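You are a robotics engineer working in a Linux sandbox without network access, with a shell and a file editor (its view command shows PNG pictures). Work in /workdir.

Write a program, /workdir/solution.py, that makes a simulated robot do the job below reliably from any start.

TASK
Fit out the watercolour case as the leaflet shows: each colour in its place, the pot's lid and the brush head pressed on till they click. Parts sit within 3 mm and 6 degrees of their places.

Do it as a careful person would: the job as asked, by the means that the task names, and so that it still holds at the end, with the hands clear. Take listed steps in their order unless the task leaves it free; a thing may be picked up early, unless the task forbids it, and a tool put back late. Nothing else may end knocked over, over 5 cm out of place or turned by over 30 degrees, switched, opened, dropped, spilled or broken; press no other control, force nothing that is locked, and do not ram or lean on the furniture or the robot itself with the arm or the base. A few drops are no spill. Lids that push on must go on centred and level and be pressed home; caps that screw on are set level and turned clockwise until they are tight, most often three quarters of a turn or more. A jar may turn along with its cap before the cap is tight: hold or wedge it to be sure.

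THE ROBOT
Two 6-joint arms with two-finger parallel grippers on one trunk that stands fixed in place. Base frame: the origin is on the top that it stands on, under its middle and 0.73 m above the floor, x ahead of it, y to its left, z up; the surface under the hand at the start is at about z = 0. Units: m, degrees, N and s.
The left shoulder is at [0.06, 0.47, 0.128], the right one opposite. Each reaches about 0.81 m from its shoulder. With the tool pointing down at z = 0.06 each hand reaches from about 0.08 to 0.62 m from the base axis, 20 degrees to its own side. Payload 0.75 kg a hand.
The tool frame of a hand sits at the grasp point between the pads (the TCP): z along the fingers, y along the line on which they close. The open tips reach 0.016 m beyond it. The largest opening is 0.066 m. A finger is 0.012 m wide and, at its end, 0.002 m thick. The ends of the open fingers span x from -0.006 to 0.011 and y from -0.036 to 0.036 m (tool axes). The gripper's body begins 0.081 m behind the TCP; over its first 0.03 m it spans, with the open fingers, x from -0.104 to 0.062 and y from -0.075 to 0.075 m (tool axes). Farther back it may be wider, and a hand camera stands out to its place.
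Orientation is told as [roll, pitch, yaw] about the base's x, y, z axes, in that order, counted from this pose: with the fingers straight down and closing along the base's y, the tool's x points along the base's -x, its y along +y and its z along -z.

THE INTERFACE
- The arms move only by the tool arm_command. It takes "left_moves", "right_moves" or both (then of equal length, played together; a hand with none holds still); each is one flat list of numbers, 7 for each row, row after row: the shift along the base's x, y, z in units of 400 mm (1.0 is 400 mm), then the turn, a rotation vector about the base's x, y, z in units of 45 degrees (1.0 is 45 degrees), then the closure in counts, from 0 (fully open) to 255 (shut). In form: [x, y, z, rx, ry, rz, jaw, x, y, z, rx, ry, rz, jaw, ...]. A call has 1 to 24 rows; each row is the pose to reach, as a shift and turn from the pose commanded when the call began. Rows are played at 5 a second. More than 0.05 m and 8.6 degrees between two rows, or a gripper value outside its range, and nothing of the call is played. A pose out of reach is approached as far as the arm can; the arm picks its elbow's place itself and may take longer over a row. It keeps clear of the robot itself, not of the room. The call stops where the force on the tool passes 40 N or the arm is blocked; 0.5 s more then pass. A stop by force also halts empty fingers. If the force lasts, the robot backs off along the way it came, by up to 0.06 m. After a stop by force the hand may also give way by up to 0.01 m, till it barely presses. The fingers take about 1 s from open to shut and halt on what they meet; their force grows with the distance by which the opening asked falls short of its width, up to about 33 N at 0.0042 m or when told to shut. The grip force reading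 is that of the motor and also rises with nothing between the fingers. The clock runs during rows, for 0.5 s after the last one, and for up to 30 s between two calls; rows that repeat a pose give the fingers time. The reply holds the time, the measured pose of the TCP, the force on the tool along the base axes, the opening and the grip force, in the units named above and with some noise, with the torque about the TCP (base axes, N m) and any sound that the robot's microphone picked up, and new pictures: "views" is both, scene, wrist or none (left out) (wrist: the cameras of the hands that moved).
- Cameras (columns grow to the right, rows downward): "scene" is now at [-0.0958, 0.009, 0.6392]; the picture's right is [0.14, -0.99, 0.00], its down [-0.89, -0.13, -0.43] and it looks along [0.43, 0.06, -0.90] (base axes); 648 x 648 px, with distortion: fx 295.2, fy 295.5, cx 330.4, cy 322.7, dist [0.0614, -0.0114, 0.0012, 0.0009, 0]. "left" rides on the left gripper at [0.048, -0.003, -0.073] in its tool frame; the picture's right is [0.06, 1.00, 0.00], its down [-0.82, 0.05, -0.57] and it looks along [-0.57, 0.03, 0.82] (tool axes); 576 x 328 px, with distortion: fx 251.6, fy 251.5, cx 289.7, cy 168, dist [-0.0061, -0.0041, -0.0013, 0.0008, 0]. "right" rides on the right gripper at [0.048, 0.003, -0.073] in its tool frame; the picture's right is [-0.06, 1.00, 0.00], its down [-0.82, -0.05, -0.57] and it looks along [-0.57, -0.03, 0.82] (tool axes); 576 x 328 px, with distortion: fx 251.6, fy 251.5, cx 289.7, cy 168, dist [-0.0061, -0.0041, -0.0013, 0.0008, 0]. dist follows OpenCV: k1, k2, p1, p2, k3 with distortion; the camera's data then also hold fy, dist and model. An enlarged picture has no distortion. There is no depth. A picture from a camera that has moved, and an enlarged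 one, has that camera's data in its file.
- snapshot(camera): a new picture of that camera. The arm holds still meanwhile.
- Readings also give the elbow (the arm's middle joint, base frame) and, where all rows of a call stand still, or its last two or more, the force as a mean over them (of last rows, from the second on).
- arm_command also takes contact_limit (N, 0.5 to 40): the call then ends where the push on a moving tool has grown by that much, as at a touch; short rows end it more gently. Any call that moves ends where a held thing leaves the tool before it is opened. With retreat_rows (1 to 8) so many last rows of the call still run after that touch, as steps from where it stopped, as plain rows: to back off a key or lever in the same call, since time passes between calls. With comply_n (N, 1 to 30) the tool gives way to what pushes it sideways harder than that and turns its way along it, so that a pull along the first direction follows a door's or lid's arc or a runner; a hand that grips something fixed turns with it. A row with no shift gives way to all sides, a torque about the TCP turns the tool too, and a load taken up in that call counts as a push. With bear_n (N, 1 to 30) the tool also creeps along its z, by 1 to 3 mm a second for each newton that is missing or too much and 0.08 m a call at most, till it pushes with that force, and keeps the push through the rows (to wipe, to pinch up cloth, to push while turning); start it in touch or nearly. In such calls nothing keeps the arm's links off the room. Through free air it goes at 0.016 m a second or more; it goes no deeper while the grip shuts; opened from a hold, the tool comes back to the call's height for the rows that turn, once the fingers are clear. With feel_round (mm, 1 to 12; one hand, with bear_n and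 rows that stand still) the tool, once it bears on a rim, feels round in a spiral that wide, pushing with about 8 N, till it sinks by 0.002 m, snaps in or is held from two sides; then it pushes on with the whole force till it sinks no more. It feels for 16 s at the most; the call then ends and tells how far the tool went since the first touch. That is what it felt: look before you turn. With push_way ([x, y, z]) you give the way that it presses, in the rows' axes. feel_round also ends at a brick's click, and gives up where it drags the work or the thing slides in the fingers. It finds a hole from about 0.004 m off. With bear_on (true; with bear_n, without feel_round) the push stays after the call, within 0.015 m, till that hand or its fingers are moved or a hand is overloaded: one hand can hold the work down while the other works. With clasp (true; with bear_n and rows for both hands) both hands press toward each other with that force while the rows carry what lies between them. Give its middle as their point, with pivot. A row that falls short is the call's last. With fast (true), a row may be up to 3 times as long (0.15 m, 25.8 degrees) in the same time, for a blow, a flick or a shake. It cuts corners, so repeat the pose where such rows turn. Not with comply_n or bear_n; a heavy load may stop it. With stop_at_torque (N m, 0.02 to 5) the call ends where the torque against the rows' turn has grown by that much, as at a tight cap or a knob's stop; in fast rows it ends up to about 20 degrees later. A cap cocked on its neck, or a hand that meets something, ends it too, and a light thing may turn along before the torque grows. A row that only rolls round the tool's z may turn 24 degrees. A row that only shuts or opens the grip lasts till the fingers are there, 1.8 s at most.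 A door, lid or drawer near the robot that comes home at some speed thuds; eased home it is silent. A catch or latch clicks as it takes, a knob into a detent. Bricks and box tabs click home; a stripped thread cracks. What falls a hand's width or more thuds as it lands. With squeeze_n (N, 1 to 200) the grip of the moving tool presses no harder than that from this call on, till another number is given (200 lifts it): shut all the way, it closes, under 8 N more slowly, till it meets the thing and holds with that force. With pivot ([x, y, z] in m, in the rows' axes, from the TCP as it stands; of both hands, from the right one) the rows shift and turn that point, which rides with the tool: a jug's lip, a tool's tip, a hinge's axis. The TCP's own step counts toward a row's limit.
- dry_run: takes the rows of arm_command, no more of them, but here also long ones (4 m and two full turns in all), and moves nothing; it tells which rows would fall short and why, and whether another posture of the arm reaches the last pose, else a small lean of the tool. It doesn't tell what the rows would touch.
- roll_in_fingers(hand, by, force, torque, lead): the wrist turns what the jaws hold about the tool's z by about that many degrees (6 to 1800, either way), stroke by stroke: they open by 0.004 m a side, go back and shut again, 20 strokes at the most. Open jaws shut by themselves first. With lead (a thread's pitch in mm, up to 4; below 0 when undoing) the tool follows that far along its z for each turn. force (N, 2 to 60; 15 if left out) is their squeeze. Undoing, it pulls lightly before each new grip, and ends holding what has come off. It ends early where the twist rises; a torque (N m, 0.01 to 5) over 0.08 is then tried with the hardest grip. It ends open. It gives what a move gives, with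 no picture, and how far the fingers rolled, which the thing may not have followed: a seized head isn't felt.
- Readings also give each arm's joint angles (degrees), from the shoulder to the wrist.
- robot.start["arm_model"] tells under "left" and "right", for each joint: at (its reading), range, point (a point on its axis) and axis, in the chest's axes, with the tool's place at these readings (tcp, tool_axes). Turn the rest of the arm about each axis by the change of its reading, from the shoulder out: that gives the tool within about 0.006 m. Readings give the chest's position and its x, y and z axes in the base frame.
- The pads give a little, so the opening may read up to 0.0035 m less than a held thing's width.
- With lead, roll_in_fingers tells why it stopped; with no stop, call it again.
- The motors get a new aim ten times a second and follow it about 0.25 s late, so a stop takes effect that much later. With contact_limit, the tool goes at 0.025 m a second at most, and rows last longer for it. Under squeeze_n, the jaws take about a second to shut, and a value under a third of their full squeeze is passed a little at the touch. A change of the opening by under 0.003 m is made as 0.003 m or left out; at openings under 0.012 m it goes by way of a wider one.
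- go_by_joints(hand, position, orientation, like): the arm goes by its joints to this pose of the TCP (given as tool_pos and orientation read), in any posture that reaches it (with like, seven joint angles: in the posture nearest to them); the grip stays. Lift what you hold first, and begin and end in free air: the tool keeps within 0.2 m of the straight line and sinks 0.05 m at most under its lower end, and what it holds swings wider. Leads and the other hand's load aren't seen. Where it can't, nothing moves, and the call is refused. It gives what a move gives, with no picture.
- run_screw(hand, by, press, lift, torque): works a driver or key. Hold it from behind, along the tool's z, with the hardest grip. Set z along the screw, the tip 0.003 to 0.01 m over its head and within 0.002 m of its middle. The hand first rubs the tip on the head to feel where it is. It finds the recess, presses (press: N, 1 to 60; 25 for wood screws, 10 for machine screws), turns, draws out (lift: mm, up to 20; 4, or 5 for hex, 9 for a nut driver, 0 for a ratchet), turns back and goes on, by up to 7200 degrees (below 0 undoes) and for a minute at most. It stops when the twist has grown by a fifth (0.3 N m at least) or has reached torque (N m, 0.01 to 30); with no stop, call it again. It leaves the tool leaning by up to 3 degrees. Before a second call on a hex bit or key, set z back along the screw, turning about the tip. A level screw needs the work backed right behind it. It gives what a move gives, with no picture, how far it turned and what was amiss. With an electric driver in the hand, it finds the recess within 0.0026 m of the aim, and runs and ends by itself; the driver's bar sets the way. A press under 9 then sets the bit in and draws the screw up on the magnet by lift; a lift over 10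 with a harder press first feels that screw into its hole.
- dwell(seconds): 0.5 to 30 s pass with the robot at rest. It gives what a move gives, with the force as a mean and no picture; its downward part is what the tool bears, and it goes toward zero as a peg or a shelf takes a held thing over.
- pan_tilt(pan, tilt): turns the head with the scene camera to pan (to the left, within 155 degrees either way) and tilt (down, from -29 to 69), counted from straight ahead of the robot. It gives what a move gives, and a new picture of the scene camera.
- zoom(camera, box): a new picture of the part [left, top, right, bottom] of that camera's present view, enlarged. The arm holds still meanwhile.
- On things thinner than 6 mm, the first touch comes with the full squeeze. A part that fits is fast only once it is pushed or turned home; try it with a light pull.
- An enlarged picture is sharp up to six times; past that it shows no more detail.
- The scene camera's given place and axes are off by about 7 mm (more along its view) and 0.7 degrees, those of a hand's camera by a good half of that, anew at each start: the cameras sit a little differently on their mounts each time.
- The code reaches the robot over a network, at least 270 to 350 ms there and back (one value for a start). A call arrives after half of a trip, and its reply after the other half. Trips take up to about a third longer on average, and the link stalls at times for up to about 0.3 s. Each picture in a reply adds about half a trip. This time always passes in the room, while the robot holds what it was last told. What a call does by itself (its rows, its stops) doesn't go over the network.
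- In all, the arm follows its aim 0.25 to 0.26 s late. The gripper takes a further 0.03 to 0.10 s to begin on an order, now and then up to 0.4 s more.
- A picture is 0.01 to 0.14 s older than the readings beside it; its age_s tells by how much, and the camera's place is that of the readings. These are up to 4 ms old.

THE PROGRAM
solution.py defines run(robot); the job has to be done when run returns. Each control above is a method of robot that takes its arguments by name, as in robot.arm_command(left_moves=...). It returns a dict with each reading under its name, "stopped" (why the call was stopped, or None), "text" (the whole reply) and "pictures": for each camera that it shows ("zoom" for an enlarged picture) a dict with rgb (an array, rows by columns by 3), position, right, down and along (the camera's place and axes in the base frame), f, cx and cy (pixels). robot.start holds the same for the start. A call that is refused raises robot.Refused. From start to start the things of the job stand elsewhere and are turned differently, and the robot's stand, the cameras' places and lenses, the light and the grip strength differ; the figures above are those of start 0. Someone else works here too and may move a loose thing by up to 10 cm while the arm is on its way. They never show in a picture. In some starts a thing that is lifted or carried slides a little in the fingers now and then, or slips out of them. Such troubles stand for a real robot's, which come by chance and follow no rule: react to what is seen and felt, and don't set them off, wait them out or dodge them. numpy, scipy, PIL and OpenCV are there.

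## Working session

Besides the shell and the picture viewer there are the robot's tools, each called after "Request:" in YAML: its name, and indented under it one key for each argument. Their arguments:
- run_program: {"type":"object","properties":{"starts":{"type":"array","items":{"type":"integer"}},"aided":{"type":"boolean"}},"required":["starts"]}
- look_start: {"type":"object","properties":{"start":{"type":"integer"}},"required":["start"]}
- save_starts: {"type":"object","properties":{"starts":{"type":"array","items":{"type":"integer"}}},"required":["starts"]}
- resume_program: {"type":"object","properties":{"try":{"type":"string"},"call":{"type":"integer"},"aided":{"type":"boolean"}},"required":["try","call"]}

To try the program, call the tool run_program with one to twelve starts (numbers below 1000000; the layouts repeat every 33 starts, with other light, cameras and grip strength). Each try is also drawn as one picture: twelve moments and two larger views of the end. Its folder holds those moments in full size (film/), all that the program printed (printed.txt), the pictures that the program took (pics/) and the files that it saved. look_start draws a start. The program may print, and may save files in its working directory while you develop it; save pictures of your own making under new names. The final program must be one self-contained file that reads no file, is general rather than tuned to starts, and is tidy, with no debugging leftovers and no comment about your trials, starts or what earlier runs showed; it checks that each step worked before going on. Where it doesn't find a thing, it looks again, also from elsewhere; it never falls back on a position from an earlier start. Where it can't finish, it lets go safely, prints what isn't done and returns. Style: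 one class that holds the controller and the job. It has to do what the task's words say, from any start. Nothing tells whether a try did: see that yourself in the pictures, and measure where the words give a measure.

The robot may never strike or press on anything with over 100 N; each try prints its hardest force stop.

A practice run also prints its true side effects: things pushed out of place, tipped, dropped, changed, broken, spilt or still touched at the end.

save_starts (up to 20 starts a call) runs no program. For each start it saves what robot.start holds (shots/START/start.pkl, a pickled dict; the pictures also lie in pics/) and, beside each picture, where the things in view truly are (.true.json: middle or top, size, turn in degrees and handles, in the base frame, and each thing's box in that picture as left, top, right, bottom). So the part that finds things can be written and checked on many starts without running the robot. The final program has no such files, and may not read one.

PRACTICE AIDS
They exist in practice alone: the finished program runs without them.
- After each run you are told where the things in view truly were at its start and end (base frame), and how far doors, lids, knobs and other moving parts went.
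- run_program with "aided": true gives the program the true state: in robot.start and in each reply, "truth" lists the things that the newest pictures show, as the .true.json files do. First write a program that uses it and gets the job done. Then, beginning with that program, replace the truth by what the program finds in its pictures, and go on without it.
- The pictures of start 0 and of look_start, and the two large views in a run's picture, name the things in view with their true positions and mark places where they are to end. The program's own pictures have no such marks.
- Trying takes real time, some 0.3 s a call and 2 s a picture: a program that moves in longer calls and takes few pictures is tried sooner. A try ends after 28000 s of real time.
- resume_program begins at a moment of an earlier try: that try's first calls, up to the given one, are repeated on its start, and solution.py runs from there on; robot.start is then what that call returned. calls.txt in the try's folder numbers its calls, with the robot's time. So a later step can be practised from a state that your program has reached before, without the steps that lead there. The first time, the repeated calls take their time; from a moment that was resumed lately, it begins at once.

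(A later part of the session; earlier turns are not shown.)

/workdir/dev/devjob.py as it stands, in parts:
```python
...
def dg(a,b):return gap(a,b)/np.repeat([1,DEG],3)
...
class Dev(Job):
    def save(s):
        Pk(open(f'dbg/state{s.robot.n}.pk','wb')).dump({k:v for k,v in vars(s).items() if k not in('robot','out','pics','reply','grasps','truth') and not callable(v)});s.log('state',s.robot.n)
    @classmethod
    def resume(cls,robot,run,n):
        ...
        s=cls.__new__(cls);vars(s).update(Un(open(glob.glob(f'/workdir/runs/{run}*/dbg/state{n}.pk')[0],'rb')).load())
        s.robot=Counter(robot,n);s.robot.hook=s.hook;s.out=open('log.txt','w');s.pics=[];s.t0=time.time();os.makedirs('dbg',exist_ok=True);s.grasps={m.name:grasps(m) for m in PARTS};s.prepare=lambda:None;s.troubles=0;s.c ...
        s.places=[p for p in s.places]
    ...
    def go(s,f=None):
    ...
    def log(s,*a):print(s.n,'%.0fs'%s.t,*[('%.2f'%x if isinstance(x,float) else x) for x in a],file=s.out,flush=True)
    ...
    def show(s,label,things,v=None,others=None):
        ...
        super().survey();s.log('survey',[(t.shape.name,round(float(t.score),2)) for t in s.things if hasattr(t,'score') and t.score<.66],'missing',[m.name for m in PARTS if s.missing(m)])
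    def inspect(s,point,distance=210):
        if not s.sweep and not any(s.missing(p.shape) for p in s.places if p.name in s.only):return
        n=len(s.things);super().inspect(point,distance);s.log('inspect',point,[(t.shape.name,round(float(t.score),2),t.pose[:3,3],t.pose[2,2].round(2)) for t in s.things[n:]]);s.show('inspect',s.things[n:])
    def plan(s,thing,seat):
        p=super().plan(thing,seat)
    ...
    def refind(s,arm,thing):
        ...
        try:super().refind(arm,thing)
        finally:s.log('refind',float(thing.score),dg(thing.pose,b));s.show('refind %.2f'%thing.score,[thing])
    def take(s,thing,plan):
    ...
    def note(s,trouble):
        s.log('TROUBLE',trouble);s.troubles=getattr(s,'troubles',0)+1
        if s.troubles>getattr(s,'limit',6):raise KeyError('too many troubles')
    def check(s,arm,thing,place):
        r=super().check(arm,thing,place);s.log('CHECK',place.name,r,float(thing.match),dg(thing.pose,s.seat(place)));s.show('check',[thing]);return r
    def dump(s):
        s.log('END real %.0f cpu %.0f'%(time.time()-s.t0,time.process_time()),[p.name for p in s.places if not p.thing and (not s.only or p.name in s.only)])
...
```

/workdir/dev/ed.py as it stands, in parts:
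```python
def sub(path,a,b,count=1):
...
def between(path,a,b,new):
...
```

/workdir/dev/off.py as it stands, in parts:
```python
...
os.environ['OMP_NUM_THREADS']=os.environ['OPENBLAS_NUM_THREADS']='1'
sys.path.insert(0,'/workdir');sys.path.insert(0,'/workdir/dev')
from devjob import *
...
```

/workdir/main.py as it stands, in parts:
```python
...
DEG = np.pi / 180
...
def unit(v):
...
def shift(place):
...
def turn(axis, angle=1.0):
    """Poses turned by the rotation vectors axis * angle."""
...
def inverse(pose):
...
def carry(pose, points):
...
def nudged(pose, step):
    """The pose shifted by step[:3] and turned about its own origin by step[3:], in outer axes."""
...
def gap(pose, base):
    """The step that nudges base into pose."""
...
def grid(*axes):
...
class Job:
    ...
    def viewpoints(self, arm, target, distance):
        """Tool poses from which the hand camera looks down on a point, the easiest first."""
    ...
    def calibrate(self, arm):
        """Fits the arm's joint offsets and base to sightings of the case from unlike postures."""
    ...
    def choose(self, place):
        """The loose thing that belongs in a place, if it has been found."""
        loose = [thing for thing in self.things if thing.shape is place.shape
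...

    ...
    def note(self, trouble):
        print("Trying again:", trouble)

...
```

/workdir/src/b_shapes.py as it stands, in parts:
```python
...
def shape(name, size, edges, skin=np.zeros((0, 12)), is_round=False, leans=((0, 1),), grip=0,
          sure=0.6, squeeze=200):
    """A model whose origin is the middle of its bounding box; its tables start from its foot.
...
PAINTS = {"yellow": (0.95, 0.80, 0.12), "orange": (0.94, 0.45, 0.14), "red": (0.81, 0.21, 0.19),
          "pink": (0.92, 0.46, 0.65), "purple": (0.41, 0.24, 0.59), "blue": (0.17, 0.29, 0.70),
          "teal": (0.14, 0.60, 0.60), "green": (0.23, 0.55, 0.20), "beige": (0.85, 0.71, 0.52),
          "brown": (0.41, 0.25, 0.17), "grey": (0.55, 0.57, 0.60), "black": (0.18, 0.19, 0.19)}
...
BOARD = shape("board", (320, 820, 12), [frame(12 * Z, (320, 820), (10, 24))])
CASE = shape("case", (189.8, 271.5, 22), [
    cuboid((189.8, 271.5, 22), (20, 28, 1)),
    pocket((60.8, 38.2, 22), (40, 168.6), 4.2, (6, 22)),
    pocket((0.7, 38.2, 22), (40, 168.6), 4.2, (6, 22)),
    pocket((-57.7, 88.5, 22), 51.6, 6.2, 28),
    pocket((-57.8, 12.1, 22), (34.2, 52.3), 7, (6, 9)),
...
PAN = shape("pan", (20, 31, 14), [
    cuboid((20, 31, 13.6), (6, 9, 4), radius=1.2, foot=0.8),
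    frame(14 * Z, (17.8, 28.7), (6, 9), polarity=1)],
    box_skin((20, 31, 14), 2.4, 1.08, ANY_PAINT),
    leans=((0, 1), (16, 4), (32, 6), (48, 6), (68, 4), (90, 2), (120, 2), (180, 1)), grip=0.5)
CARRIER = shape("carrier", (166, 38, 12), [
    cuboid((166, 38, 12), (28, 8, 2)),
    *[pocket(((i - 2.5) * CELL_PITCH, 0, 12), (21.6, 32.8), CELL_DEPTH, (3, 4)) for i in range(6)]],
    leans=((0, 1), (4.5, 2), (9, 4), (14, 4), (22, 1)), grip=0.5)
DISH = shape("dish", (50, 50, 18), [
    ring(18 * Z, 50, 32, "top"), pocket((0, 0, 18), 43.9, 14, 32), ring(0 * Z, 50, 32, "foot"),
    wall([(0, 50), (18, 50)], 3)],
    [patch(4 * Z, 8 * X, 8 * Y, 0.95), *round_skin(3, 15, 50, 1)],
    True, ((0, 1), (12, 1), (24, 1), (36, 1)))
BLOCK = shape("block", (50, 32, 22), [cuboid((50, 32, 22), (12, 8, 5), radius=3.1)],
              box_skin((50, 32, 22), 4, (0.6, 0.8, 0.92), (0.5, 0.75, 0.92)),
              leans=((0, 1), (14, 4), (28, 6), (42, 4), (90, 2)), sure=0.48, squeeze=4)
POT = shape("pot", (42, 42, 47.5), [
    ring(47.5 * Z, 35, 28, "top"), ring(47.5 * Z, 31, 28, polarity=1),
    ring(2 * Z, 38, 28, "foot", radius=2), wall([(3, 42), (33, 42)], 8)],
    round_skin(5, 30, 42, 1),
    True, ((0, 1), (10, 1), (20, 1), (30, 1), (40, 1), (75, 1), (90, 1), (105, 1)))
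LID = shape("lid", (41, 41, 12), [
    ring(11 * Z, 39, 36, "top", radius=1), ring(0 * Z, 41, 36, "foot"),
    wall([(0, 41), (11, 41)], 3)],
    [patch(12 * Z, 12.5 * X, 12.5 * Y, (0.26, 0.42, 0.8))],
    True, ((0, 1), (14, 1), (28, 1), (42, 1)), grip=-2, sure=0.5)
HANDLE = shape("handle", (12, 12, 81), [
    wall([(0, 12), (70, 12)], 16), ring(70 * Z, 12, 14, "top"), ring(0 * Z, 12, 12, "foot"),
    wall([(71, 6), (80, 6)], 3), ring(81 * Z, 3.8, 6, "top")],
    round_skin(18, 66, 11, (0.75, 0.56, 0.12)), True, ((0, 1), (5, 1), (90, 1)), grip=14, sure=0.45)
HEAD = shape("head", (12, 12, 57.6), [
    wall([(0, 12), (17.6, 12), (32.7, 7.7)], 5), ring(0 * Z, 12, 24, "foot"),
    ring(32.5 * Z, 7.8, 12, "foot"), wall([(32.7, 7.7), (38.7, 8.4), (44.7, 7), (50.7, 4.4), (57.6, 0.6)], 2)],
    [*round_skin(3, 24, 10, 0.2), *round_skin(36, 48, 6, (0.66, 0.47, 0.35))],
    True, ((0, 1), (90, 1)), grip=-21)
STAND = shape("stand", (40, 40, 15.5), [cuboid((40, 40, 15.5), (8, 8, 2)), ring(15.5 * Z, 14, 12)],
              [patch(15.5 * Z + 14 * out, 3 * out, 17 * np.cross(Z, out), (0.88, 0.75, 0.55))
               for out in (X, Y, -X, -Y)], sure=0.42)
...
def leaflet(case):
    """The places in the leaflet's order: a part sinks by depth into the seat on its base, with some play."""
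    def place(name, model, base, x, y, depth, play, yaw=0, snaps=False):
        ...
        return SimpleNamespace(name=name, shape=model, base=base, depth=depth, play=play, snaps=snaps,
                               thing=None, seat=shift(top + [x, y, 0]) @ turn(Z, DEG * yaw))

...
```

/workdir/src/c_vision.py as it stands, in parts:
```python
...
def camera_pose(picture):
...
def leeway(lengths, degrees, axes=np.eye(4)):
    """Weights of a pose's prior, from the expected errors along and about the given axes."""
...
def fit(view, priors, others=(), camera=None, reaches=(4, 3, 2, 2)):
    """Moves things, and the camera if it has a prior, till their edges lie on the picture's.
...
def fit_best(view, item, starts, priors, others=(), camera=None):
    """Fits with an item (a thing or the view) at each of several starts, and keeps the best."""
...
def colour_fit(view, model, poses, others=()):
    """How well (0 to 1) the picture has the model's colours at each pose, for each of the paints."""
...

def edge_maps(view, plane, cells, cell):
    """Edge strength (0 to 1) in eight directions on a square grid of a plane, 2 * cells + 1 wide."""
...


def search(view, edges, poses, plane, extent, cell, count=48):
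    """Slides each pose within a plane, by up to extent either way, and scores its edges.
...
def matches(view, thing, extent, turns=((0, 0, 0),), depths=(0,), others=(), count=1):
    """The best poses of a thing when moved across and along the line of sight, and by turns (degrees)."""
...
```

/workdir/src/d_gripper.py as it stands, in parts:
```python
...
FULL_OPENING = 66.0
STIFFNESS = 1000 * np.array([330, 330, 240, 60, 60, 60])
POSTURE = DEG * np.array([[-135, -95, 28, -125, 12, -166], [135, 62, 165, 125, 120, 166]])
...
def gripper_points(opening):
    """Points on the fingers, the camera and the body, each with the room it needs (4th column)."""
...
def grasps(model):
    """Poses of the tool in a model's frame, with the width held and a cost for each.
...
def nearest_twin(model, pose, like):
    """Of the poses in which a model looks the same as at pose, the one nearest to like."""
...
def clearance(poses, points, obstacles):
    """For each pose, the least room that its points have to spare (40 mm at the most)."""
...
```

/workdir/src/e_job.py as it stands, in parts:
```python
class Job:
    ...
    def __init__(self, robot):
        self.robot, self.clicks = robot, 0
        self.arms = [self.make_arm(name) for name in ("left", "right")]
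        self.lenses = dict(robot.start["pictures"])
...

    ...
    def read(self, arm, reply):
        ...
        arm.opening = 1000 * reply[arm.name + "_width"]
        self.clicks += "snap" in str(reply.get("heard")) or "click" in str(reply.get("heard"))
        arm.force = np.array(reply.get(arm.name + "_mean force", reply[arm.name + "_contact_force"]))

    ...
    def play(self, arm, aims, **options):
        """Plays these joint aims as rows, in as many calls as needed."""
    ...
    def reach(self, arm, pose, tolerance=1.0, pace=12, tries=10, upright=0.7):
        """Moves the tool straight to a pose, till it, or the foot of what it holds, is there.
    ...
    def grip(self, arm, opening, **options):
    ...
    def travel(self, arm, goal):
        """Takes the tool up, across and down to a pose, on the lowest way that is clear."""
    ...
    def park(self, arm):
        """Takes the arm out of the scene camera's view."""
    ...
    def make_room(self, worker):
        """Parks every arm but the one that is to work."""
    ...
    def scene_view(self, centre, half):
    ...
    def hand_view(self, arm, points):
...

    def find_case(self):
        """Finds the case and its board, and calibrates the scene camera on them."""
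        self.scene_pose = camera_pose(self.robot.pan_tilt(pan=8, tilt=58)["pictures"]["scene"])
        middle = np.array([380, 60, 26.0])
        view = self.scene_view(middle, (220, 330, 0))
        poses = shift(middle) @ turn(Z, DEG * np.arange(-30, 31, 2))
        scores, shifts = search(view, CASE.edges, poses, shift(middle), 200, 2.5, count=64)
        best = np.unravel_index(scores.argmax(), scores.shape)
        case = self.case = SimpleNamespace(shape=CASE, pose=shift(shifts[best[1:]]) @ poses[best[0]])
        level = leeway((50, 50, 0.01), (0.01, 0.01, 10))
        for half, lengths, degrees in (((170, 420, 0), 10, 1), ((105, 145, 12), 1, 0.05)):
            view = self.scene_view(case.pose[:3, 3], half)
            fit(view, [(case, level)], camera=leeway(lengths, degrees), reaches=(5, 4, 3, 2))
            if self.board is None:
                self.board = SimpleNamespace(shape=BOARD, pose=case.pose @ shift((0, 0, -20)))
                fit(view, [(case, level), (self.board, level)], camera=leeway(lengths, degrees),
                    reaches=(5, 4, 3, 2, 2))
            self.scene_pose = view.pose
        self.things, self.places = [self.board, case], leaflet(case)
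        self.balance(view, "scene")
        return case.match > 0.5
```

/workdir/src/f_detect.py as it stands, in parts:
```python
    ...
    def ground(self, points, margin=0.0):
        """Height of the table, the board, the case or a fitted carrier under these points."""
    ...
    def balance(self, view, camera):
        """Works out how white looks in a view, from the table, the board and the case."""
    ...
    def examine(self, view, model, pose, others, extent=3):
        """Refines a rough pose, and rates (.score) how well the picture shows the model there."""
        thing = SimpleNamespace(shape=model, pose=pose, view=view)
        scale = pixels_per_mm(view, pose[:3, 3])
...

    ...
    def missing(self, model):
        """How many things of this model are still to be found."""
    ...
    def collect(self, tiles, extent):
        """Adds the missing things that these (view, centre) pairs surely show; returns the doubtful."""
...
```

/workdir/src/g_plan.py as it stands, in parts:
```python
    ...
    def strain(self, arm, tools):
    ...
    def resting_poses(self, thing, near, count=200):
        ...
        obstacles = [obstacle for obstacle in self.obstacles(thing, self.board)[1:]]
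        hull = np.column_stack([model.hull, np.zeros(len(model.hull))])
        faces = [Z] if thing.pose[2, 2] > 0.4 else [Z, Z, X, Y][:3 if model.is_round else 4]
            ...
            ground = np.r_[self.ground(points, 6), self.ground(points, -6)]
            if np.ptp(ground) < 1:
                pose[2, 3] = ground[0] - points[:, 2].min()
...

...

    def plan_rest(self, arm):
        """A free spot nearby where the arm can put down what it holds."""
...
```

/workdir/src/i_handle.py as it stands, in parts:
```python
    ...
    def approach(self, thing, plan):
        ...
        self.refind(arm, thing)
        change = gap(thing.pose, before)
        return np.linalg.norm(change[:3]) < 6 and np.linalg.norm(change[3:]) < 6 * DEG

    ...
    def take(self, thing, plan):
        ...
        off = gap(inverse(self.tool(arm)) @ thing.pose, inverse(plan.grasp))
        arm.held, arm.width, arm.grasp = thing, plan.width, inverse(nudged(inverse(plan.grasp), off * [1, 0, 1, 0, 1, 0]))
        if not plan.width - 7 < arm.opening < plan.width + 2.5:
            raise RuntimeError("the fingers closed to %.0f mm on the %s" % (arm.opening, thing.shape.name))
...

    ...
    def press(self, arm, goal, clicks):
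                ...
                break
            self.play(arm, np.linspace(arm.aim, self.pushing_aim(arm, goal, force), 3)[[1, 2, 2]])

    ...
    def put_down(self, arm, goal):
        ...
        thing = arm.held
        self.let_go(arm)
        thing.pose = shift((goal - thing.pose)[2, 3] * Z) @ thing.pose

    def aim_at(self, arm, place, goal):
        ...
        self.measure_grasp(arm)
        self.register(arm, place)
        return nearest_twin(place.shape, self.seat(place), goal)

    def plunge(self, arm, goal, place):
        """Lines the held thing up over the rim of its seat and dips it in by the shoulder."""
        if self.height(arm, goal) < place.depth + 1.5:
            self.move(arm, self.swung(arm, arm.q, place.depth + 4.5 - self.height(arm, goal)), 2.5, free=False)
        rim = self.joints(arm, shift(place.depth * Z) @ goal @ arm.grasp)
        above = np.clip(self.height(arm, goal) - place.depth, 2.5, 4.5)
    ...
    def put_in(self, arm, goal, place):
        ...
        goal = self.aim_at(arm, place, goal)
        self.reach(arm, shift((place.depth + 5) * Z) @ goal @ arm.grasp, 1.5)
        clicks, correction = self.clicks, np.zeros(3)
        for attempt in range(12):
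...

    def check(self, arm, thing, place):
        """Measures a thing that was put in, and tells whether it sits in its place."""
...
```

```bash
cd /workdir; cat > src/j_run.py <<'E'

    # ------------------------------------------------------------ the job

    def loose(self):
        """The parts that are not in their places."""
        settled = [self.board, self.case] + [place.thing for place in self.places]
        return [thing for thing in self.things
                if thing.shape is not STAND and all(thing is not other for other in settled)]

    def choose(self, place):
        """The loose thing that belongs in a place, if it has been found."""
        loose = [thing for thing in self.loose() if thing.shape is place.shape]
        if place.shape is not PAN or not loose:
            seat = self.seat(place)
            return min(loose, key=lambda thing: np.linalg.norm((thing.pose - seat)[:3, 3]), default=None)
        vacant = [other.name for other in self.places if other.shape is PAN and not other.thing]
        likeness = np.array([thing.paints for thing in loose])
        pairs = linear_sum_assignment(likeness[:, [list(PAINTS).index(name) for name in vacant]], True)
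        thing = {vacant[column]: loose[row] for row, column in zip(*pairs)}.get(place.name)
        if thing and (len(loose) == len(vacant) or has_paint(thing, place.name, 0.95)):
            return thing
        return None

    def nearest_to(self, thing, pose, room):
        """The loose thing that comes nearest to this one at a pose, if it leaves less than room."""
        hull = np.pad(thing.shape.hull, ((0, 0), (0, 1)))
        near = [(clearance(pose[None], hull, [other])[0], other)
                for other in self.loose() if other is not thing]
        least, other = min(near, key=lambda entry: entry[0], default=(room, None))
        return other if least < room else None

    def advance(self, place):
        """Makes one transfer: of the part that belongs in a place, or of one that is in its way."""
        if not self.choose(place):
            self.look_around(place)
        thing, seat = self.choose(place), self.seat(place)
        plan = self.plan(thing, seat)
        blocker = self.nearest_to(thing, seat, 1 if plan else 25)
        if not plan and not blocker:
            blocker = self.nearest_to(thing, thing.pose, 25)
        if blocker:
            thing, plan = blocker, self.plan(blocker)
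        if not plan:
            raise RuntimeError("the fingers can't get at the %s" % place.name)
        if not self.approach(thing, plan) or not blocker and self.choose(place) is not thing:
            return
        if not blocker and np.linalg.norm((thing.pose - seat)[:3, 3]) < 6:
            if self.check(plan.arm, thing, place):
                return
        self.take(thing, plan)
        if plan.final:
            self.put_in(plan.arm, plan.goal, place)
            self.check(plan.arm, thing, place)
        else:
            self.put_down(plan.arm, plan.goal)

    def free_hand(self, arm, gently=True):
        """Gets a hand clear after a step went wrong, and sets down what it still holds."""
        self.play(arm, np.array([arm.aim] * 4))
        if arm.held and arm.opening > arm.width - 7:
            if gently:
                self.reach(arm, shift(25 * Z) @ self.tool(arm), 5, 8, 2)
                arm.held.pose = self.tool(arm) @ inverse(arm.grasp)
                self.put_down(arm, self.plan_rest(arm))
            else:
                self.let_go(arm)
        arm.held = None
        self.grip(arm, min(arm.opening + 9, FULL_OPENING))
        self.reach(arm, shift(40 * Z) @ self.tool(arm), 5, 8, 2)

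    def recover(self):
        """Frees the hands, and looks at everything anew."""
        for attempt in range(5):
            try:
                for arm in self.arms:
                    if not arm.parked:
                        self.free_hand(arm, gently=attempt < 3)
                return self.survey()
            except self.troubles as trouble:
                self.note(trouble)
        raise RuntimeError("the hands can't get clear")

    def fill(self, place):
        """Makes a few transfers toward filling a place."""
        for _ in range(4):
            if place.base.thing and not place.thing and self.time < TIME_LIMIT:
                try:
                    self.advance(place)
                except self.troubles as trouble:
                    self.note(trouble)
                    return self.recover()

    def review(self):
        """Looks over the case with the scene camera, and reopens the places that look wrong."""
        self.make_room(None)
        self.follow_case()
        for place in self.places:
            if place.thing and place.base.thing:
                view = self.scene_view(self.seat(place)[:3, 3], place.shape.half.max() + 12)
                if not self.sits(self.balance(view, "scene"), place.thing, place, slack=1.3):
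                    place.doubted = True
        for place in self.places:
            if vars(place).pop("doubted", False):
                place.thing = None
        return all(place.thing for place in self.places)

    def note(self, trouble):
        print("Trying again:", trouble)

    def prepare(self):
        self.make_room(None)
        self.find_case()
        for arm in self.arms:
            self.calibrate(arm)
            self.park(arm)
        self.survey()

    def run(self):
        try:
            self.prepare()
            for _ in range(3):
                for model in CARRIER, PAN, DISH, BLOCK, POT, LID, HANDLE, HEAD:
                    for place in 4 * [place for place in self.places if place.shape is model]:
                        self.fill(place)
                if self.review():
                    return print("The case is fitted out.")
        except self.troubles as trouble:
            print("Giving up:", trouble)
        print("Not done:", ", ".join(place.name for place in self.places if not place.thing) or "anything")
E
cat > /tmp/p.py <<'E'
import sys;sys.path.insert(0,'/workdir/dev')
from ed import *
sub('src/e_job.py','''        self.robot, self.clicks = robot, 0
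''','''        self.robot, self.troubles = robot, (RuntimeError, ValueError, robot.Refused)
        self.clicks = self.time = 0
''')
sub('src/e_job.py','''        self.clicks += "snap"''','''        self.time = reply["t"]
        self.clicks += "snap"''')
sub('src/d_gripper.py','STIFFNESS =','TIME_LIMIT = 9000\nSTIFFNESS =')
sub('src/b_shapes.py','thing=None, seat=','thing=None, clicked=False, seat=')
sub('src/c_vision.py','''def edge_maps(''','''def has_paint(pan, paint, share):
    """Whether a pan's likeness to a paint is at least this share of its best likeness."""
    return pan.paints[list(PAINTS).index(paint)] >= share * pan.paints.max()


def edge_maps(''')
# case
between('src/e_job.py','    def find_case(',None,'''    def find_case(self):
        """Finds the case and its board, and calibrates the scene camera on them."""
        middle, level = np.array([380, 60, 26.0]), leeway((50, 50, 0.01), (0.01, 0.01, 10))
        for pan, tilt in ((8, 58), (0, 62), (16, 54)):
            self.scene_pose = camera_pose(self.robot.pan_tilt(pan=pan, tilt=tilt)["pictures"]["scene"])
            view = self.scene_view(middle, (220, 330, 0))
            poses = shift(middle) @ turn(Z, DEG * np.arange(-30, 31, 2))
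            scores, shifts = search(view, CASE.edges, poses, shift(middle), 200, 2.5, count=64)
            best = np.unravel_index(scores.argmax(), scores.shape)
            case = SimpleNamespace(shape=CASE, pose=shift(shifts[best[1:]]) @ poses[best[0]])
            view = self.scene_view(case.pose[:3, 3], (170, 420, 0))
            fit(view, [(case, level)], camera=leeway(10, 1), reaches=(5, 4, 3, 2))
            board = SimpleNamespace(shape=BOARD, pose=case.pose @ shift(-20 * Z))
            fit(view, [(case, level), (board, level)], camera=leeway(10, 1), reaches=(5, 4, 3, 2, 2))
            self.scene_pose = view.pose
            view = self.scene_view(case.pose[:3, 3], (105, 145, 12))
            fit(view, [(case, level)], camera=leeway(1, 0.05), reaches=(5, 4, 3, 2))
            if case.match > 0.45:
                self.case, self.board, self.scene_pose = case, board, view.pose
                self.things, self.places = [board, case], leaflet(case)
                return self.balance(view, "scene")
        raise RuntimeError("the case is not to be seen")

    def follow_case(self):
        """Measures the case anew, as it can slide in its cleats, and moves its contents along."""
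        view, before = self.scene_view(self.case.pose[:3, 3], (115, 155, 12)), self.case.pose
        starts = [before, *matches(view, self.case, 15, grid([0], [0], range(-3, 4)), others=self.things)]
        starts = [shift((before - start)[2, 3] * Z) @ start for start in starts]
        fit_best(view, self.case, starts, [(self.case, leeway((5, 5, 0.01), (0.01, 0.01, 2)))], self.things)
        if self.case.match < 0.35:
            self.case.pose = before
        for place in self.places:
            if place.thing:
                place.thing.pose = self.case.pose @ inverse(before) @ place.thing.pose
''')
# survey
between('src/f_detect.py','    def inspect(',None,'''    def inspect(self, point, distance):
        """Looks for the missing things around a point, from a side that the scene camera misses."""
        away, choices = unit((point - self.scene_pose[:3, 3]) * [1, 1, 0]), []
        for arm in self.arms:
            tools = self.viewpoints(arm, point, distance)
            sides = unit((tools @ arm.mount)[:, :3, 3] - point) @ away
            costs = self.strain(arm, tools) + 8 * np.abs(sides - 0.4) + self.random.uniform(0, 3, len(tools))
            choices += zip(costs, [arm] * len(tools), tools)
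        if choices:
            _, arm, tool = min(choices, key=lambda choice: choice[0])
            self.make_room(arm)
            self.grip(arm, FULL_OPENING)
            self.travel(arm, tool)
            view = self.hand_view(arm, point + 0.45 * distance * grid((-1, 1), (-1, 1), [0]))
            self.collect([(self.balance(view, arm.name), point)], 0.35 * distance)

    def survey(self):
        """Finds the loose parts with the scene camera; the hands' cameras settle what is doubtful."""
        self.make_room(None)
        self.follow_case()
        earlier = self.loose()
        self.things = [self.board, self.case] + [place.thing for place in self.places if place.thing]
        centres = carry(self.case.pose, grid((-135, 135), (-300, -30, 240, 430), [-11]))
        tiles = [(self.balance(self.scene_view(centre, (165, 165, 0)), "scene"), centre) for centre in centres]
        doubtful = self.collect(tiles, 135)
        for hint in earlier + doubtful[:12]:
            point = hint.pose[:3, 3]
            taken = any(np.linalg.norm(thing.pose[:3, 3] - point) < 12 for thing in self.things)
            if hint.shape is not STAND and self.missing(hint.shape) and not taken:
                self.inspect(point, 260 if hint.shape is CARRIER else 190)

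    def look_around(self, place):
        """Searches the whole work area with the hands' cameras for the part that belongs in a place."""
        spots = grid((-190, -60, 60, 180), np.arange(460, -400, -120), [-11])
        spots[:, :2] += self.random.uniform(-25, 25, 2)
        side = 1 if place.shape is PAN else -1
        for point in carry(self.case.pose, spots[np.argsort(-side * spots[:, 1], kind="stable")]):
            self.inspect(point, 240)
            if self.choose(place):
                return
        raise RuntimeError("the %s is not to be found" % place.name)
''')
# plan
sub('src/g_plan.py','if np.ptp(ground) < 1:','if np.ptp(ground) < 1 and ground[0] < 20:')
sub('src/g_plan.py','hull = np.column_stack([model.hull, np.zeros(len(model.hull))])','hull = np.pad(model.hull, ((0, 0), (0, 1)))')
between('src/g_plan.py','    def plan(','    def plan_rest','''    def plan(self, thing, seat=None):
        """The next transfer that brings a thing to its seat, or just aside: arm, grasp and goal."""
        model, obstacles, plans = thing.shape, self.obstacles(thing), []
        picks = ends = [self.grasp_costs(arm, model, thing.pose, obstacles) for arm in self.arms]

        def consider(side, puts, extra, final):
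            cost = picks[side][0] + puts[0] + extra
            best = cost.argmin()
            grasp = inverse(thing.pose) @ picks[side][1][best]
            plans.append(SimpleNamespace(
                cost=cost[best], arm=self.arms[side], grasp=grasp, final=final,
                width=self.grasps[model.name].widths[best], goal=puts[1][best] @ inverse(grasp)))

        if seat is not None:
            ends = [self.grasp_costs(arm, model, seat, obstacles) for arm in self.arms]
            for side in (0, 1):
                consider(side, ends[side], 0, True)
        if all(plan.cost > 10 for plan in plans):
            for pose, detour in zip(*self.resting_poses(thing, (thing.pose if seat is None else seat)[:3, 3])):
                puts = [self.grasp_costs(arm, model, pose, obstacles,
                                         np.isfinite(np.minimum(pick[0], end[0])))
                        for arm, pick, end in zip(self.arms, picks, ends)]
                onward = min(25 + 10 * (1 - pose[2, 2]),
                             *[(put[0] + end[0]).min() for put, end in zip(puts, ends)])
                for side in (0, 1):
                    consider(side, puts[side], 2 + detour + onward, False)
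        best = min(plans, key=lambda plan: plan.cost)
        return best if np.isfinite(best.cost) else None

''')
# approach
sub('src/i_handle.py','''        change = gap(thing.pose, before)
        return np.linalg.norm(change[:3]) < 6 and np.linalg.norm(change[3:]) < 6 * DEG''','''        shifted, turned = np.linalg.norm(gap(thing.pose, before).reshape(2, 3), axis=1)
        thing.looks += 1
        return shifted < 6 and turned < 6 * DEG * thing.looks''')
sub('src/f_detect.py','pose=pose, view=view)','pose=pose, view=view, looks=0)')
sub('src/i_handle.py','''        arm.held, arm.width, arm.grasp = thing, plan.width, inverse(nudged(inverse(plan.grasp), off * [1, 0, 1, 0, 1, 0]))
''','''        arm.grasp = inverse(nudged(inverse(plan.grasp), off * [1, 0, 1, 0, 1, 0]))
        arm.held, arm.width, thing.looks = thing, plan.width, 0
''')
sub('src/i_handle.py','''            self.play(arm, np.linspace(arm.aim, self.pushing''','''            if self.height(arm, goal) < -4:
                raise RuntimeError("the %s has missed its seat" % arm.held.shape.name)
            self.play(arm, np.linspace(arm.aim, self.pushing''')
sub('src/i_handle.py','''        self.let_go(arm)
        return not place.snaps or self.clicks > clicks
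''','''        place.clicked = self.clicks > clicks
        self.let_go(arm)
''')
sub('src/i_handle.py','''        self.reach(arm, shift((place.depth + 5) * Z) @ goal @ arm.grasp, 1.5)
''','''        self.reach(arm, shift((place.depth + 6) * Z) @ goal @ arm.grasp, 1.5)
''')
sub('src/i_handle.py','''        self.register(arm, place)
        return nearest_twin(place.shape, self.seat(place), goal)
''','''        self.register(arm, place)
        goal = nearest_twin(place.shape, self.seat(place), goal)
        tool = (goal @ arm.grasp)[None]
        room = clearance(tool, gripper_points(arm.width + 6), self.obstacles(arm.held))
        if room[0] < -2 or np.isinf(self.strain(arm, tool)[0]):
            raise RuntimeError("the %s sits badly in the hand" % place.name)
        return goal
''')
between('src/i_handle.py','    def check(',None,'''    def sits(self, view, thing, place, slack=1.0):
        """Measures a thing near a place, and tells whether it sits in it."""
        seat = nearest_twin(thing.shape, self.seat(place), thing.pose)
        seen = SimpleNamespace(shape=thing.shape, pose=thing.pose)
        others = [other for other in self.things if other is not thing]
        starts = [*matches(view, seen, 5, others=others, count=2), thing.pose, seat]
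        fit_best(view, seen, starts, [(seen, leeway((2, 2, 1), (1.5, 1.5, 3)))], others)
        off = gap(nearest_twin(thing.shape, seen.pose, seat), seat) / slack / (1 + place.snaps)
        seen.paints = colour_fit(view, thing.shape, seen.pose[None], others)[0]
        self.seen = seen
        if place.shape is PAN and not has_paint(seen, place.name, 0.6):
            thing.paints = seen.paints
            return False
        return (seen.match > 0.4 / slack and np.linalg.norm(off[:2]) < 2.2 and off[2] < 2
                and np.linalg.norm(off[3:]) < 4 * DEG)

    def check(self, arm, thing, place):
        """Looks whether a thing sits in its place and, if so, notes the place as filled."""
        self.register(arm, place)
        view = self.look_at(arm, (thing.shape, self.seat(place), 15))
        if self.sits(view, thing, place) and (place.clicked or not place.snaps):
            place.thing, thing.pose = thing, nearest_twin(thing.shape, self.seat(place), thing.pose)
        return place.thing is thing
''')
# dev
sub('dev/devjob.py',"s.troubles=0;","s.nt=0;s.troubles=(RuntimeError,ValueError,robot.Refused);")
sub('dev/devjob.py',"'grasps','truth')","'grasps','truth','troubles')")
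sub('dev/devjob.py',"s.troubles=getattr(s,'troubles',0)+1","s.nt=getattr(s,'nt',0)+1")
sub('dev/devjob.py',"        if s.troubles>","        if isinstance(trouble,ValueError):\n            import traceback;s.log(traceback.format_exc()[-600:])\n        if s.nt>")
between('dev/devjob.py',"    def check(","    def dump","""    def sits(s,view,thing,place,slack=1.0):
        r=super().sits(view,thing,place,slack);t=s.seen;o=np.argsort(-t.paints)[:2]
        s.log('CHECK' if slack==1 else 'REVIEW',place.name,bool(r),float(t.match),dg(nearest_twin(t.shape,t.pose,s.seat(place)),s.seat(place)).round(1),*([list(PAINTS)[o[0]],list(PAINTS)[o[1]],t.paints[o]] if len(o)>1 else []))
        if slack!=1:s.n+=1
        s.show('check',[t],view,[o for o in s.things if o is not thing]);return r
""")
sub('dev/devjob.py',"def plan(s,thing,seat):","def plan(s,thing,seat=None):")
sub('dev/devjob.py',"s.log('refind',float(thing.score),dg(thing.pose,b))","s.log('refind',float(thing.score),dg(thing.pose,b).round(1))")
E
python3 /tmp/p.py; ./build.sh; cat > solution.py <<'E'
import sys
sys.path.insert(0,'/workdir');sys.path.insert(0,'/workdir/dev')
from devjob import *
def run(robot):
    J=Dev(robot);J.limit=5
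    J.go()
E
python3 -c "import sys;sys.path.insert(0,'dev');import devjob"
```

```text
(no output)
```

Request:
run_program:
  starts: [0,1,3,6,8]
  aided: true

```text
start 0: the program ran to its end; ended at 1928 s after 881 calls; force stops 0; side effects: none; picture: runs/029_start0/film.png
truly, at the start (base frame, m): pan carrier middle [0.512, -0.074, 0.018], turned -91.0 degrees; pan carrier middle [0.185, -0.22, 0.013], turned -91.0 degrees; yellow paint pan middle [0.213, 0.203, 0.019], turned 167.0 degrees; orange paint pan middle [0.177, 0.283, 0.007], turned 138.0 degrees; red paint pan middle [0.3, 0.349, 0.019], turned -46.0 degrees; pink paint pan middle [0.394, 0.52, 0.007], turned -74.0 degrees; purple paint pan middle [0.209, 0.091, 0.019], turned 162.0 degrees; blue paint pan middle [0.259, 0.456, 0.019], turned -21.0 degrees; teal paint pan middle [0.226, 0.272, 0.019], turned 163.0 degrees; green paint pan middle [0.545, 0.379, 0.007], turned 55.0 degrees; beige paint pan middle [0.32, 0.455, 0.019], turned 7.0 degrees; brown paint pan middle [0.464, 0.502, 0.014], turned -58.0 degrees; grey paint pan middle [0.539, 0.423, 0.01], turned 154.0 degrees; black paint pan middle [0.388, 0.455, 0.019], turned 28.0 degrees; mixing dish middle [0.372, -0.171, 0.021], turned 10.0 degrees; blotting block middle [0.28, -0.168, 0.023], turned 167.0 degrees
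truly, at the end (base frame, m): pan carrier middle [0.418, 0.121, 0.039], turned 90.0 degrees; pan carrier middle [0.358, 0.121, 0.039], turned 90.0 degrees; yellow paint pan middle [0.418, 0.056, 0.047], turned -91.0 degrees; orange paint pan middle [0.418, 0.082, 0.047], turned -90.0 degrees; red paint pan middle [0.418, 0.108, 0.047], turned -91.0 degrees; pink paint pan middle [0.418, 0.133, 0.047], turned -91.0 degrees; purple paint pan middle [0.418, 0.16, 0.047], turned 90.0 degrees; blue paint pan middle [0.419, 0.185, 0.047], turned -90.0 degrees; teal paint pan middle [0.358, 0.186, 0.047], turned 90.0 degrees; green paint pan middle [0.358, 0.159, 0.047], turned -90.0 degrees; beige paint pan middle [0.358, 0.134, 0.047], turned -91.0 degrees; brown paint pan middle [0.459, 0.514, 0.01], turned 178.0 degrees; grey paint pan middle [0.539, 0.423, 0.01], turned 154.0 degrees; black paint pan middle [0.357, 0.082, 0.047], turned 90.0 degrees; mixing dish middle [0.372, -0.171, 0.021], turned 10.0 degrees; blotting block middle [0.28, -0.168, 0.023], turned 167.0 degrees

start 1: the program ran to its end; ended at 1316 s after 757 calls; force stops 0; side effects: none; picture: runs/029_start1/film.png
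truly, at the start (base frame, m): pan carrier middle [0.471, -0.199, 0.018], turned 82.0 degrees; pan carrier middle [0.405, -0.183, 0.018], turned -90.0 degrees; yellow paint pan middle [0.34, 0.5, 0.015], turned -145.0 degrees; orange paint pan middle [0.205, 0.328, 0.019], turned 159.0 degrees; red paint pan middle [0.539, 0.415, 0.007], turned 172.0 degrees; pink paint pan middle [0.242, 0.513, 0.007], turned 30.0 degrees; purple paint pan middle [0.389, 0.467, 0.019], turned 173.0 degrees; blue paint pan middle [0.389, 0.349, 0.019], turned -96.0 degrees; teal paint pan middle [0.221, 0.396, 0.019], turned 170.0 degrees; green paint pan middle [0.291, 0.453, 0.019], turned 76.0 degrees; beige paint pan middle [0.324, 0.26, 0.019], turned 42.0 degrees; brown paint pan middle [0.435, 0.471, 0.019], turned 10.0 degrees; grey paint pan middle [0.49, 0.406, 0.019], turned 25.0 degrees; black paint pan middle [0.163, 0.222, 0.007], turned 93.0 degrees; mixing dish middle [0.32, -0.135, 0.021], turned -169.0 degrees; blotting block middle [0.206, 0.141, 0.023], turned -31.0 degrees
truly, at the end (base frame, m): pan carrier middle [0.359, 0.12, 0.039], turned 90.0 degrees; pan carrier middle [0.418, 0.119, 0.039], turned -90.0 degrees; yellow paint pan middle [0.418, 0.184, 0.047], turned 89.0 degrees; orange paint pan middle [0.417, 0.159, 0.047], turned 90.0 degrees; red paint pan middle [0.418, 0.132, 0.047], turned 90.0 degrees; pink paint pan middle [0.418, 0.107, 0.047], turned 90.0 degrees; purple paint pan middle [0.418, 0.08, 0.047], turned 90.0 degrees; blue paint pan middle [0.418, 0.054, 0.047], turned 90.0 degrees; teal paint pan middle [0.359, 0.185, 0.047], turned 90.0 degrees; green paint pan middle [0.359, 0.159, 0.047], turned -90.0 degrees; beige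 paint pan middle [0.359, 0.133, 0.047], turned -90.0 degrees; brown paint pan middle [0.359, 0.107, 0.047], turned -90.0 degrees; grey paint pan middle [0.358, 0.081, 0.047], turned -90.0 degrees; black paint pan middle [0.359, 0.055, 0.047], turned 90.0 degrees; mixing dish middle [0.301, 0.17, 0.04], turned -76.0 degrees; blotting block middle [0.301, 0.093, 0.041], turned -90.0 degrees
The case is fitted out.

start 3: the program ran to its end; ended at 2984 s after 1471 calls; force stops 0; side effects: none; picture: runs/029_start3/film.png
truly, at the start (base frame, m): pan carrier middle [0.531, -0.268, 0.017], turned -27.0 degrees; pan carrier middle [0.405, -0.233, 0.018], turned -90.0 degrees; yellow paint pan middle [0.504, 0.097, 0.019], turned 173.0 degrees; orange paint pan middle [0.336, 0.353, 0.019], turned 82.0 degrees; red paint pan middle [0.204, 0.212, 0.019], turned -15.0 degrees; pink paint pan middle [0.261, 0.308, 0.019], turned -131.0 degrees; purple paint pan middle [0.22, 0.261, 0.019], turned -113.0 degrees; blue paint pan middle [0.544, 0.35, 0.007], turned -2.0 degrees; teal paint pan middle [0.219, 0.441, 0.019], turned -10.0 degrees; green paint pan middle [0.164, 0.338, 0.007], turned -161.0 degrees; beige paint pan middle [0.487, 0.201, 0.019], turned 95.0 degrees; brown paint pan middle [0.547, 0.274, 0.007], turned -96.0 degrees; grey paint pan middle [0.363, 0.212, 0.019], turned -133.0 degrees; black paint pan middle [0.27, 0.228, 0.019], turned 176.0 degrees; mixing dish middle [0.211, -0.002, 0.021], turned 158.0 degrees; blotting block middle [0.18, -0.285, 0.017], turned -74.0 degrees
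truly, at the end (base frame, m): pan carrier middle [0.359, 0.069, 0.039], turned 90.0 degrees; pan carrier middle [0.418, 0.069, 0.039], turned 90.0 degrees; yellow paint pan middle [0.418, 0.005, 0.047], turned 89.0 degrees; orange paint pan middle [0.418, 0.031, 0.047], turned -90.0 degrees; red paint pan middle [0.419, 0.056, 0.047], turned 89.0 degrees; pink paint pan middle [0.419, 0.082, 0.047], turned -91.0 degrees; purple paint pan middle [0.419, 0.108, 0.047], turned 89.0 degrees; blue paint pan middle [0.419, 0.134, 0.047], turned -90.0 degrees; teal paint pan middle [0.359, 0.134, 0.047], turned -90.0 degrees; green paint pan middle [0.359, 0.108, 0.047], turned -90.0 degrees; beige paint pan middle [0.359, 0.082, 0.047], turned 90.0 degrees; brown paint pan middle [0.359, 0.056, 0.047], turned -90.0 degrees; grey paint pan middle [0.174, 0.069, 0.007], turned -6.0 degrees; black paint pan middle [0.359, 0.004, 0.047], turned -91.0 degrees; mixing dish middle [0.301, 0.12, 0.04], turned -148.0 degrees; blotting block middle [0.3, 0.044, 0.041], turned 90.0 degrees

start 6: the program ran to its end; ended at 1793 s after 896 calls; force stops 0; side effects: none; picture: runs/029_start6/film.png
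truly, at the start (base frame, m): pan carrier middle [0.521, -0.241, 0.018], turned 120.0 degrees; pan carrier middle [0.405, -0.183, 0.018], turned -90.0 degrees; yellow paint pan middle [0.399, 0.521, 0.007], turned -18.0 degrees; orange paint pan middle [0.443, 0.505, 0.013], turned 22.0 degrees; red paint pan middle [0.201, 0.079, 0.019], turned -19.0 degrees; pink paint pan middle [0.548, 0.426, 0.007], turned -84.0 degrees; purple paint pan middle [0.228, 0.018, 0.019], turned 102.0 degrees; blue paint pan middle [0.54, 0.47, 0.007], turned -76.0 degrees; teal paint pan middle [0.248, 0.408, 0.019], turned 117.0 degrees; green paint pan middle [0.179, 0.304, 0.007], turned 77.0 degrees; beige paint pan middle [0.265, 0.51, 0.007], turned 67.0 degrees; brown paint pan middle [0.442, 0.243, 0.019], turned 89.0 degrees; grey paint pan middle [0.323, 0.468, 0.019], turned 77.0 degrees; black paint pan middle [0.501, 0.085, 0.019], turned 1.0 degrees; mixing dish middle [0.255, -0.188, 0.021], turned -121.0 degrees; blotting block middle [0.206, 0.15, 0.023], turned 167.0 degrees
truly, at the end (base frame, m): pan carrier middle [0.357, 0.121, 0.039], turned -90.0 degrees; pan carrier middle [0.417, 0.12, 0.039], turned -90.0 degrees; yellow paint pan middle [0.417, 0.185, 0.047], turned -90.0 degrees; orange paint pan middle [0.417, 0.159, 0.047], turned -90.0 degrees; red paint pan middle [0.417, 0.133, 0.047], turned -90.0 degrees; pink paint pan middle [0.417, 0.107, 0.047], turned 90.0 degrees; purple paint pan middle [0.417, 0.082, 0.047], turned 90.0 degrees; blue paint pan middle [0.417, 0.056, 0.047], turned 90.0 degrees; teal paint pan middle [0.358, 0.185, 0.047], turned 90.0 degrees; green paint pan middle [0.357, 0.159, 0.047], turned 89.0 degrees; beige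 paint pan middle [0.358, 0.133, 0.047], turned -90.0 degrees; brown paint pan middle [0.357, 0.107, 0.047], turned 90.0 degrees; grey paint pan middle [0.357, 0.082, 0.047], turned 90.0 degrees; black paint pan middle [0.357, 0.056, 0.047], turned -90.0 degrees; mixing dish middle [0.3, 0.17, 0.04], turned -3.0 degrees; blotting block middle [0.299, 0.094, 0.041], turned 90.0 degrees
The case is fitted out.

start 8: the program ran to its end; ended at 1760 s after 896 calls; force stops 0; side effects: none; picture: runs/029_start8/film.png
truly, at the start (base frame, m): pan carrier middle [0.569, -0.148, 0.014], turned 25.0 degrees; pan carrier middle [0.405, -0.133, 0.018], turned -90.0 degrees; yellow paint pan middle [0.38, 0.384, 0.019], turned -112.0 degrees; orange paint pan middle [0.509, 0.197, 0.019], turned 163.0 degrees; red paint pan middle [0.445, 0.376, 0.019], turned -97.0 degrees; pink paint pan middle [0.201, 0.268, 0.019], turned 75.0 degrees; purple paint pan middle [0.158, 0.012, 0.007], turned 158.0 degrees; blue paint pan middle [0.431, 0.58, 0.007], turned 150.0 degrees; teal paint pan middle [0.231, 0.414, 0.019], turned 40.0 degrees; green paint pan middle [0.28, 0.573, 0.007], turned -88.0 degrees; beige paint pan middle [0.217, 0.459, 0.019], turned 107.0 degrees; brown paint pan middle [0.457, 0.455, 0.019], turned -51.0 degrees; grey paint pan middle [0.545, 0.488, 0.007], turned 89.0 degrees; black paint pan middle [0.492, 0.384, 0.019], turned 29.0 degrees; mixing dish middle [0.336, -0.172, 0.021], turned 127.0 degrees; blotting block middle [0.185, 0.143, 0.019], turned 153.0 degrees
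truly, at the end (base frame, m): pan carrier middle [0.416, 0.171, 0.039], turned -90.0 degrees; pan carrier middle [0.357, 0.171, 0.039], turned -90.0 degrees; yellow paint pan middle [0.416, 0.106, 0.047], turned -90.0 degrees; orange paint pan middle [0.416, 0.132, 0.047], turned 90.0 degrees; red paint pan middle [0.416, 0.158, 0.047], turned -90.0 degrees; pink paint pan middle [0.416, 0.184, 0.047], turned 90.0 degrees; purple paint pan middle [0.416, 0.21, 0.047], turned 90.0 degrees; blue paint pan middle [0.416, 0.235, 0.047], turned 90.0 degrees; teal paint pan middle [0.357, 0.236, 0.047], turned 90.0 degrees; green paint pan middle [0.356, 0.21, 0.047], turned 90.0 degrees; beige paint pan middle [0.356, 0.184, 0.047], turned -90.0 degrees; brown paint pan middle [0.357, 0.158, 0.047], turned -90.0 degrees; grey paint pan middle [0.356, 0.133, 0.047], turned -90.0 degrees; black paint pan middle [0.356, 0.106, 0.047], turned 90.0 degrees; mixing dish middle [0.299, 0.22, 0.04], turned -112.0 degrees; blotting block middle [0.298, 0.145, 0.041], turned 90.0 degrees
The case is fitted out.
```

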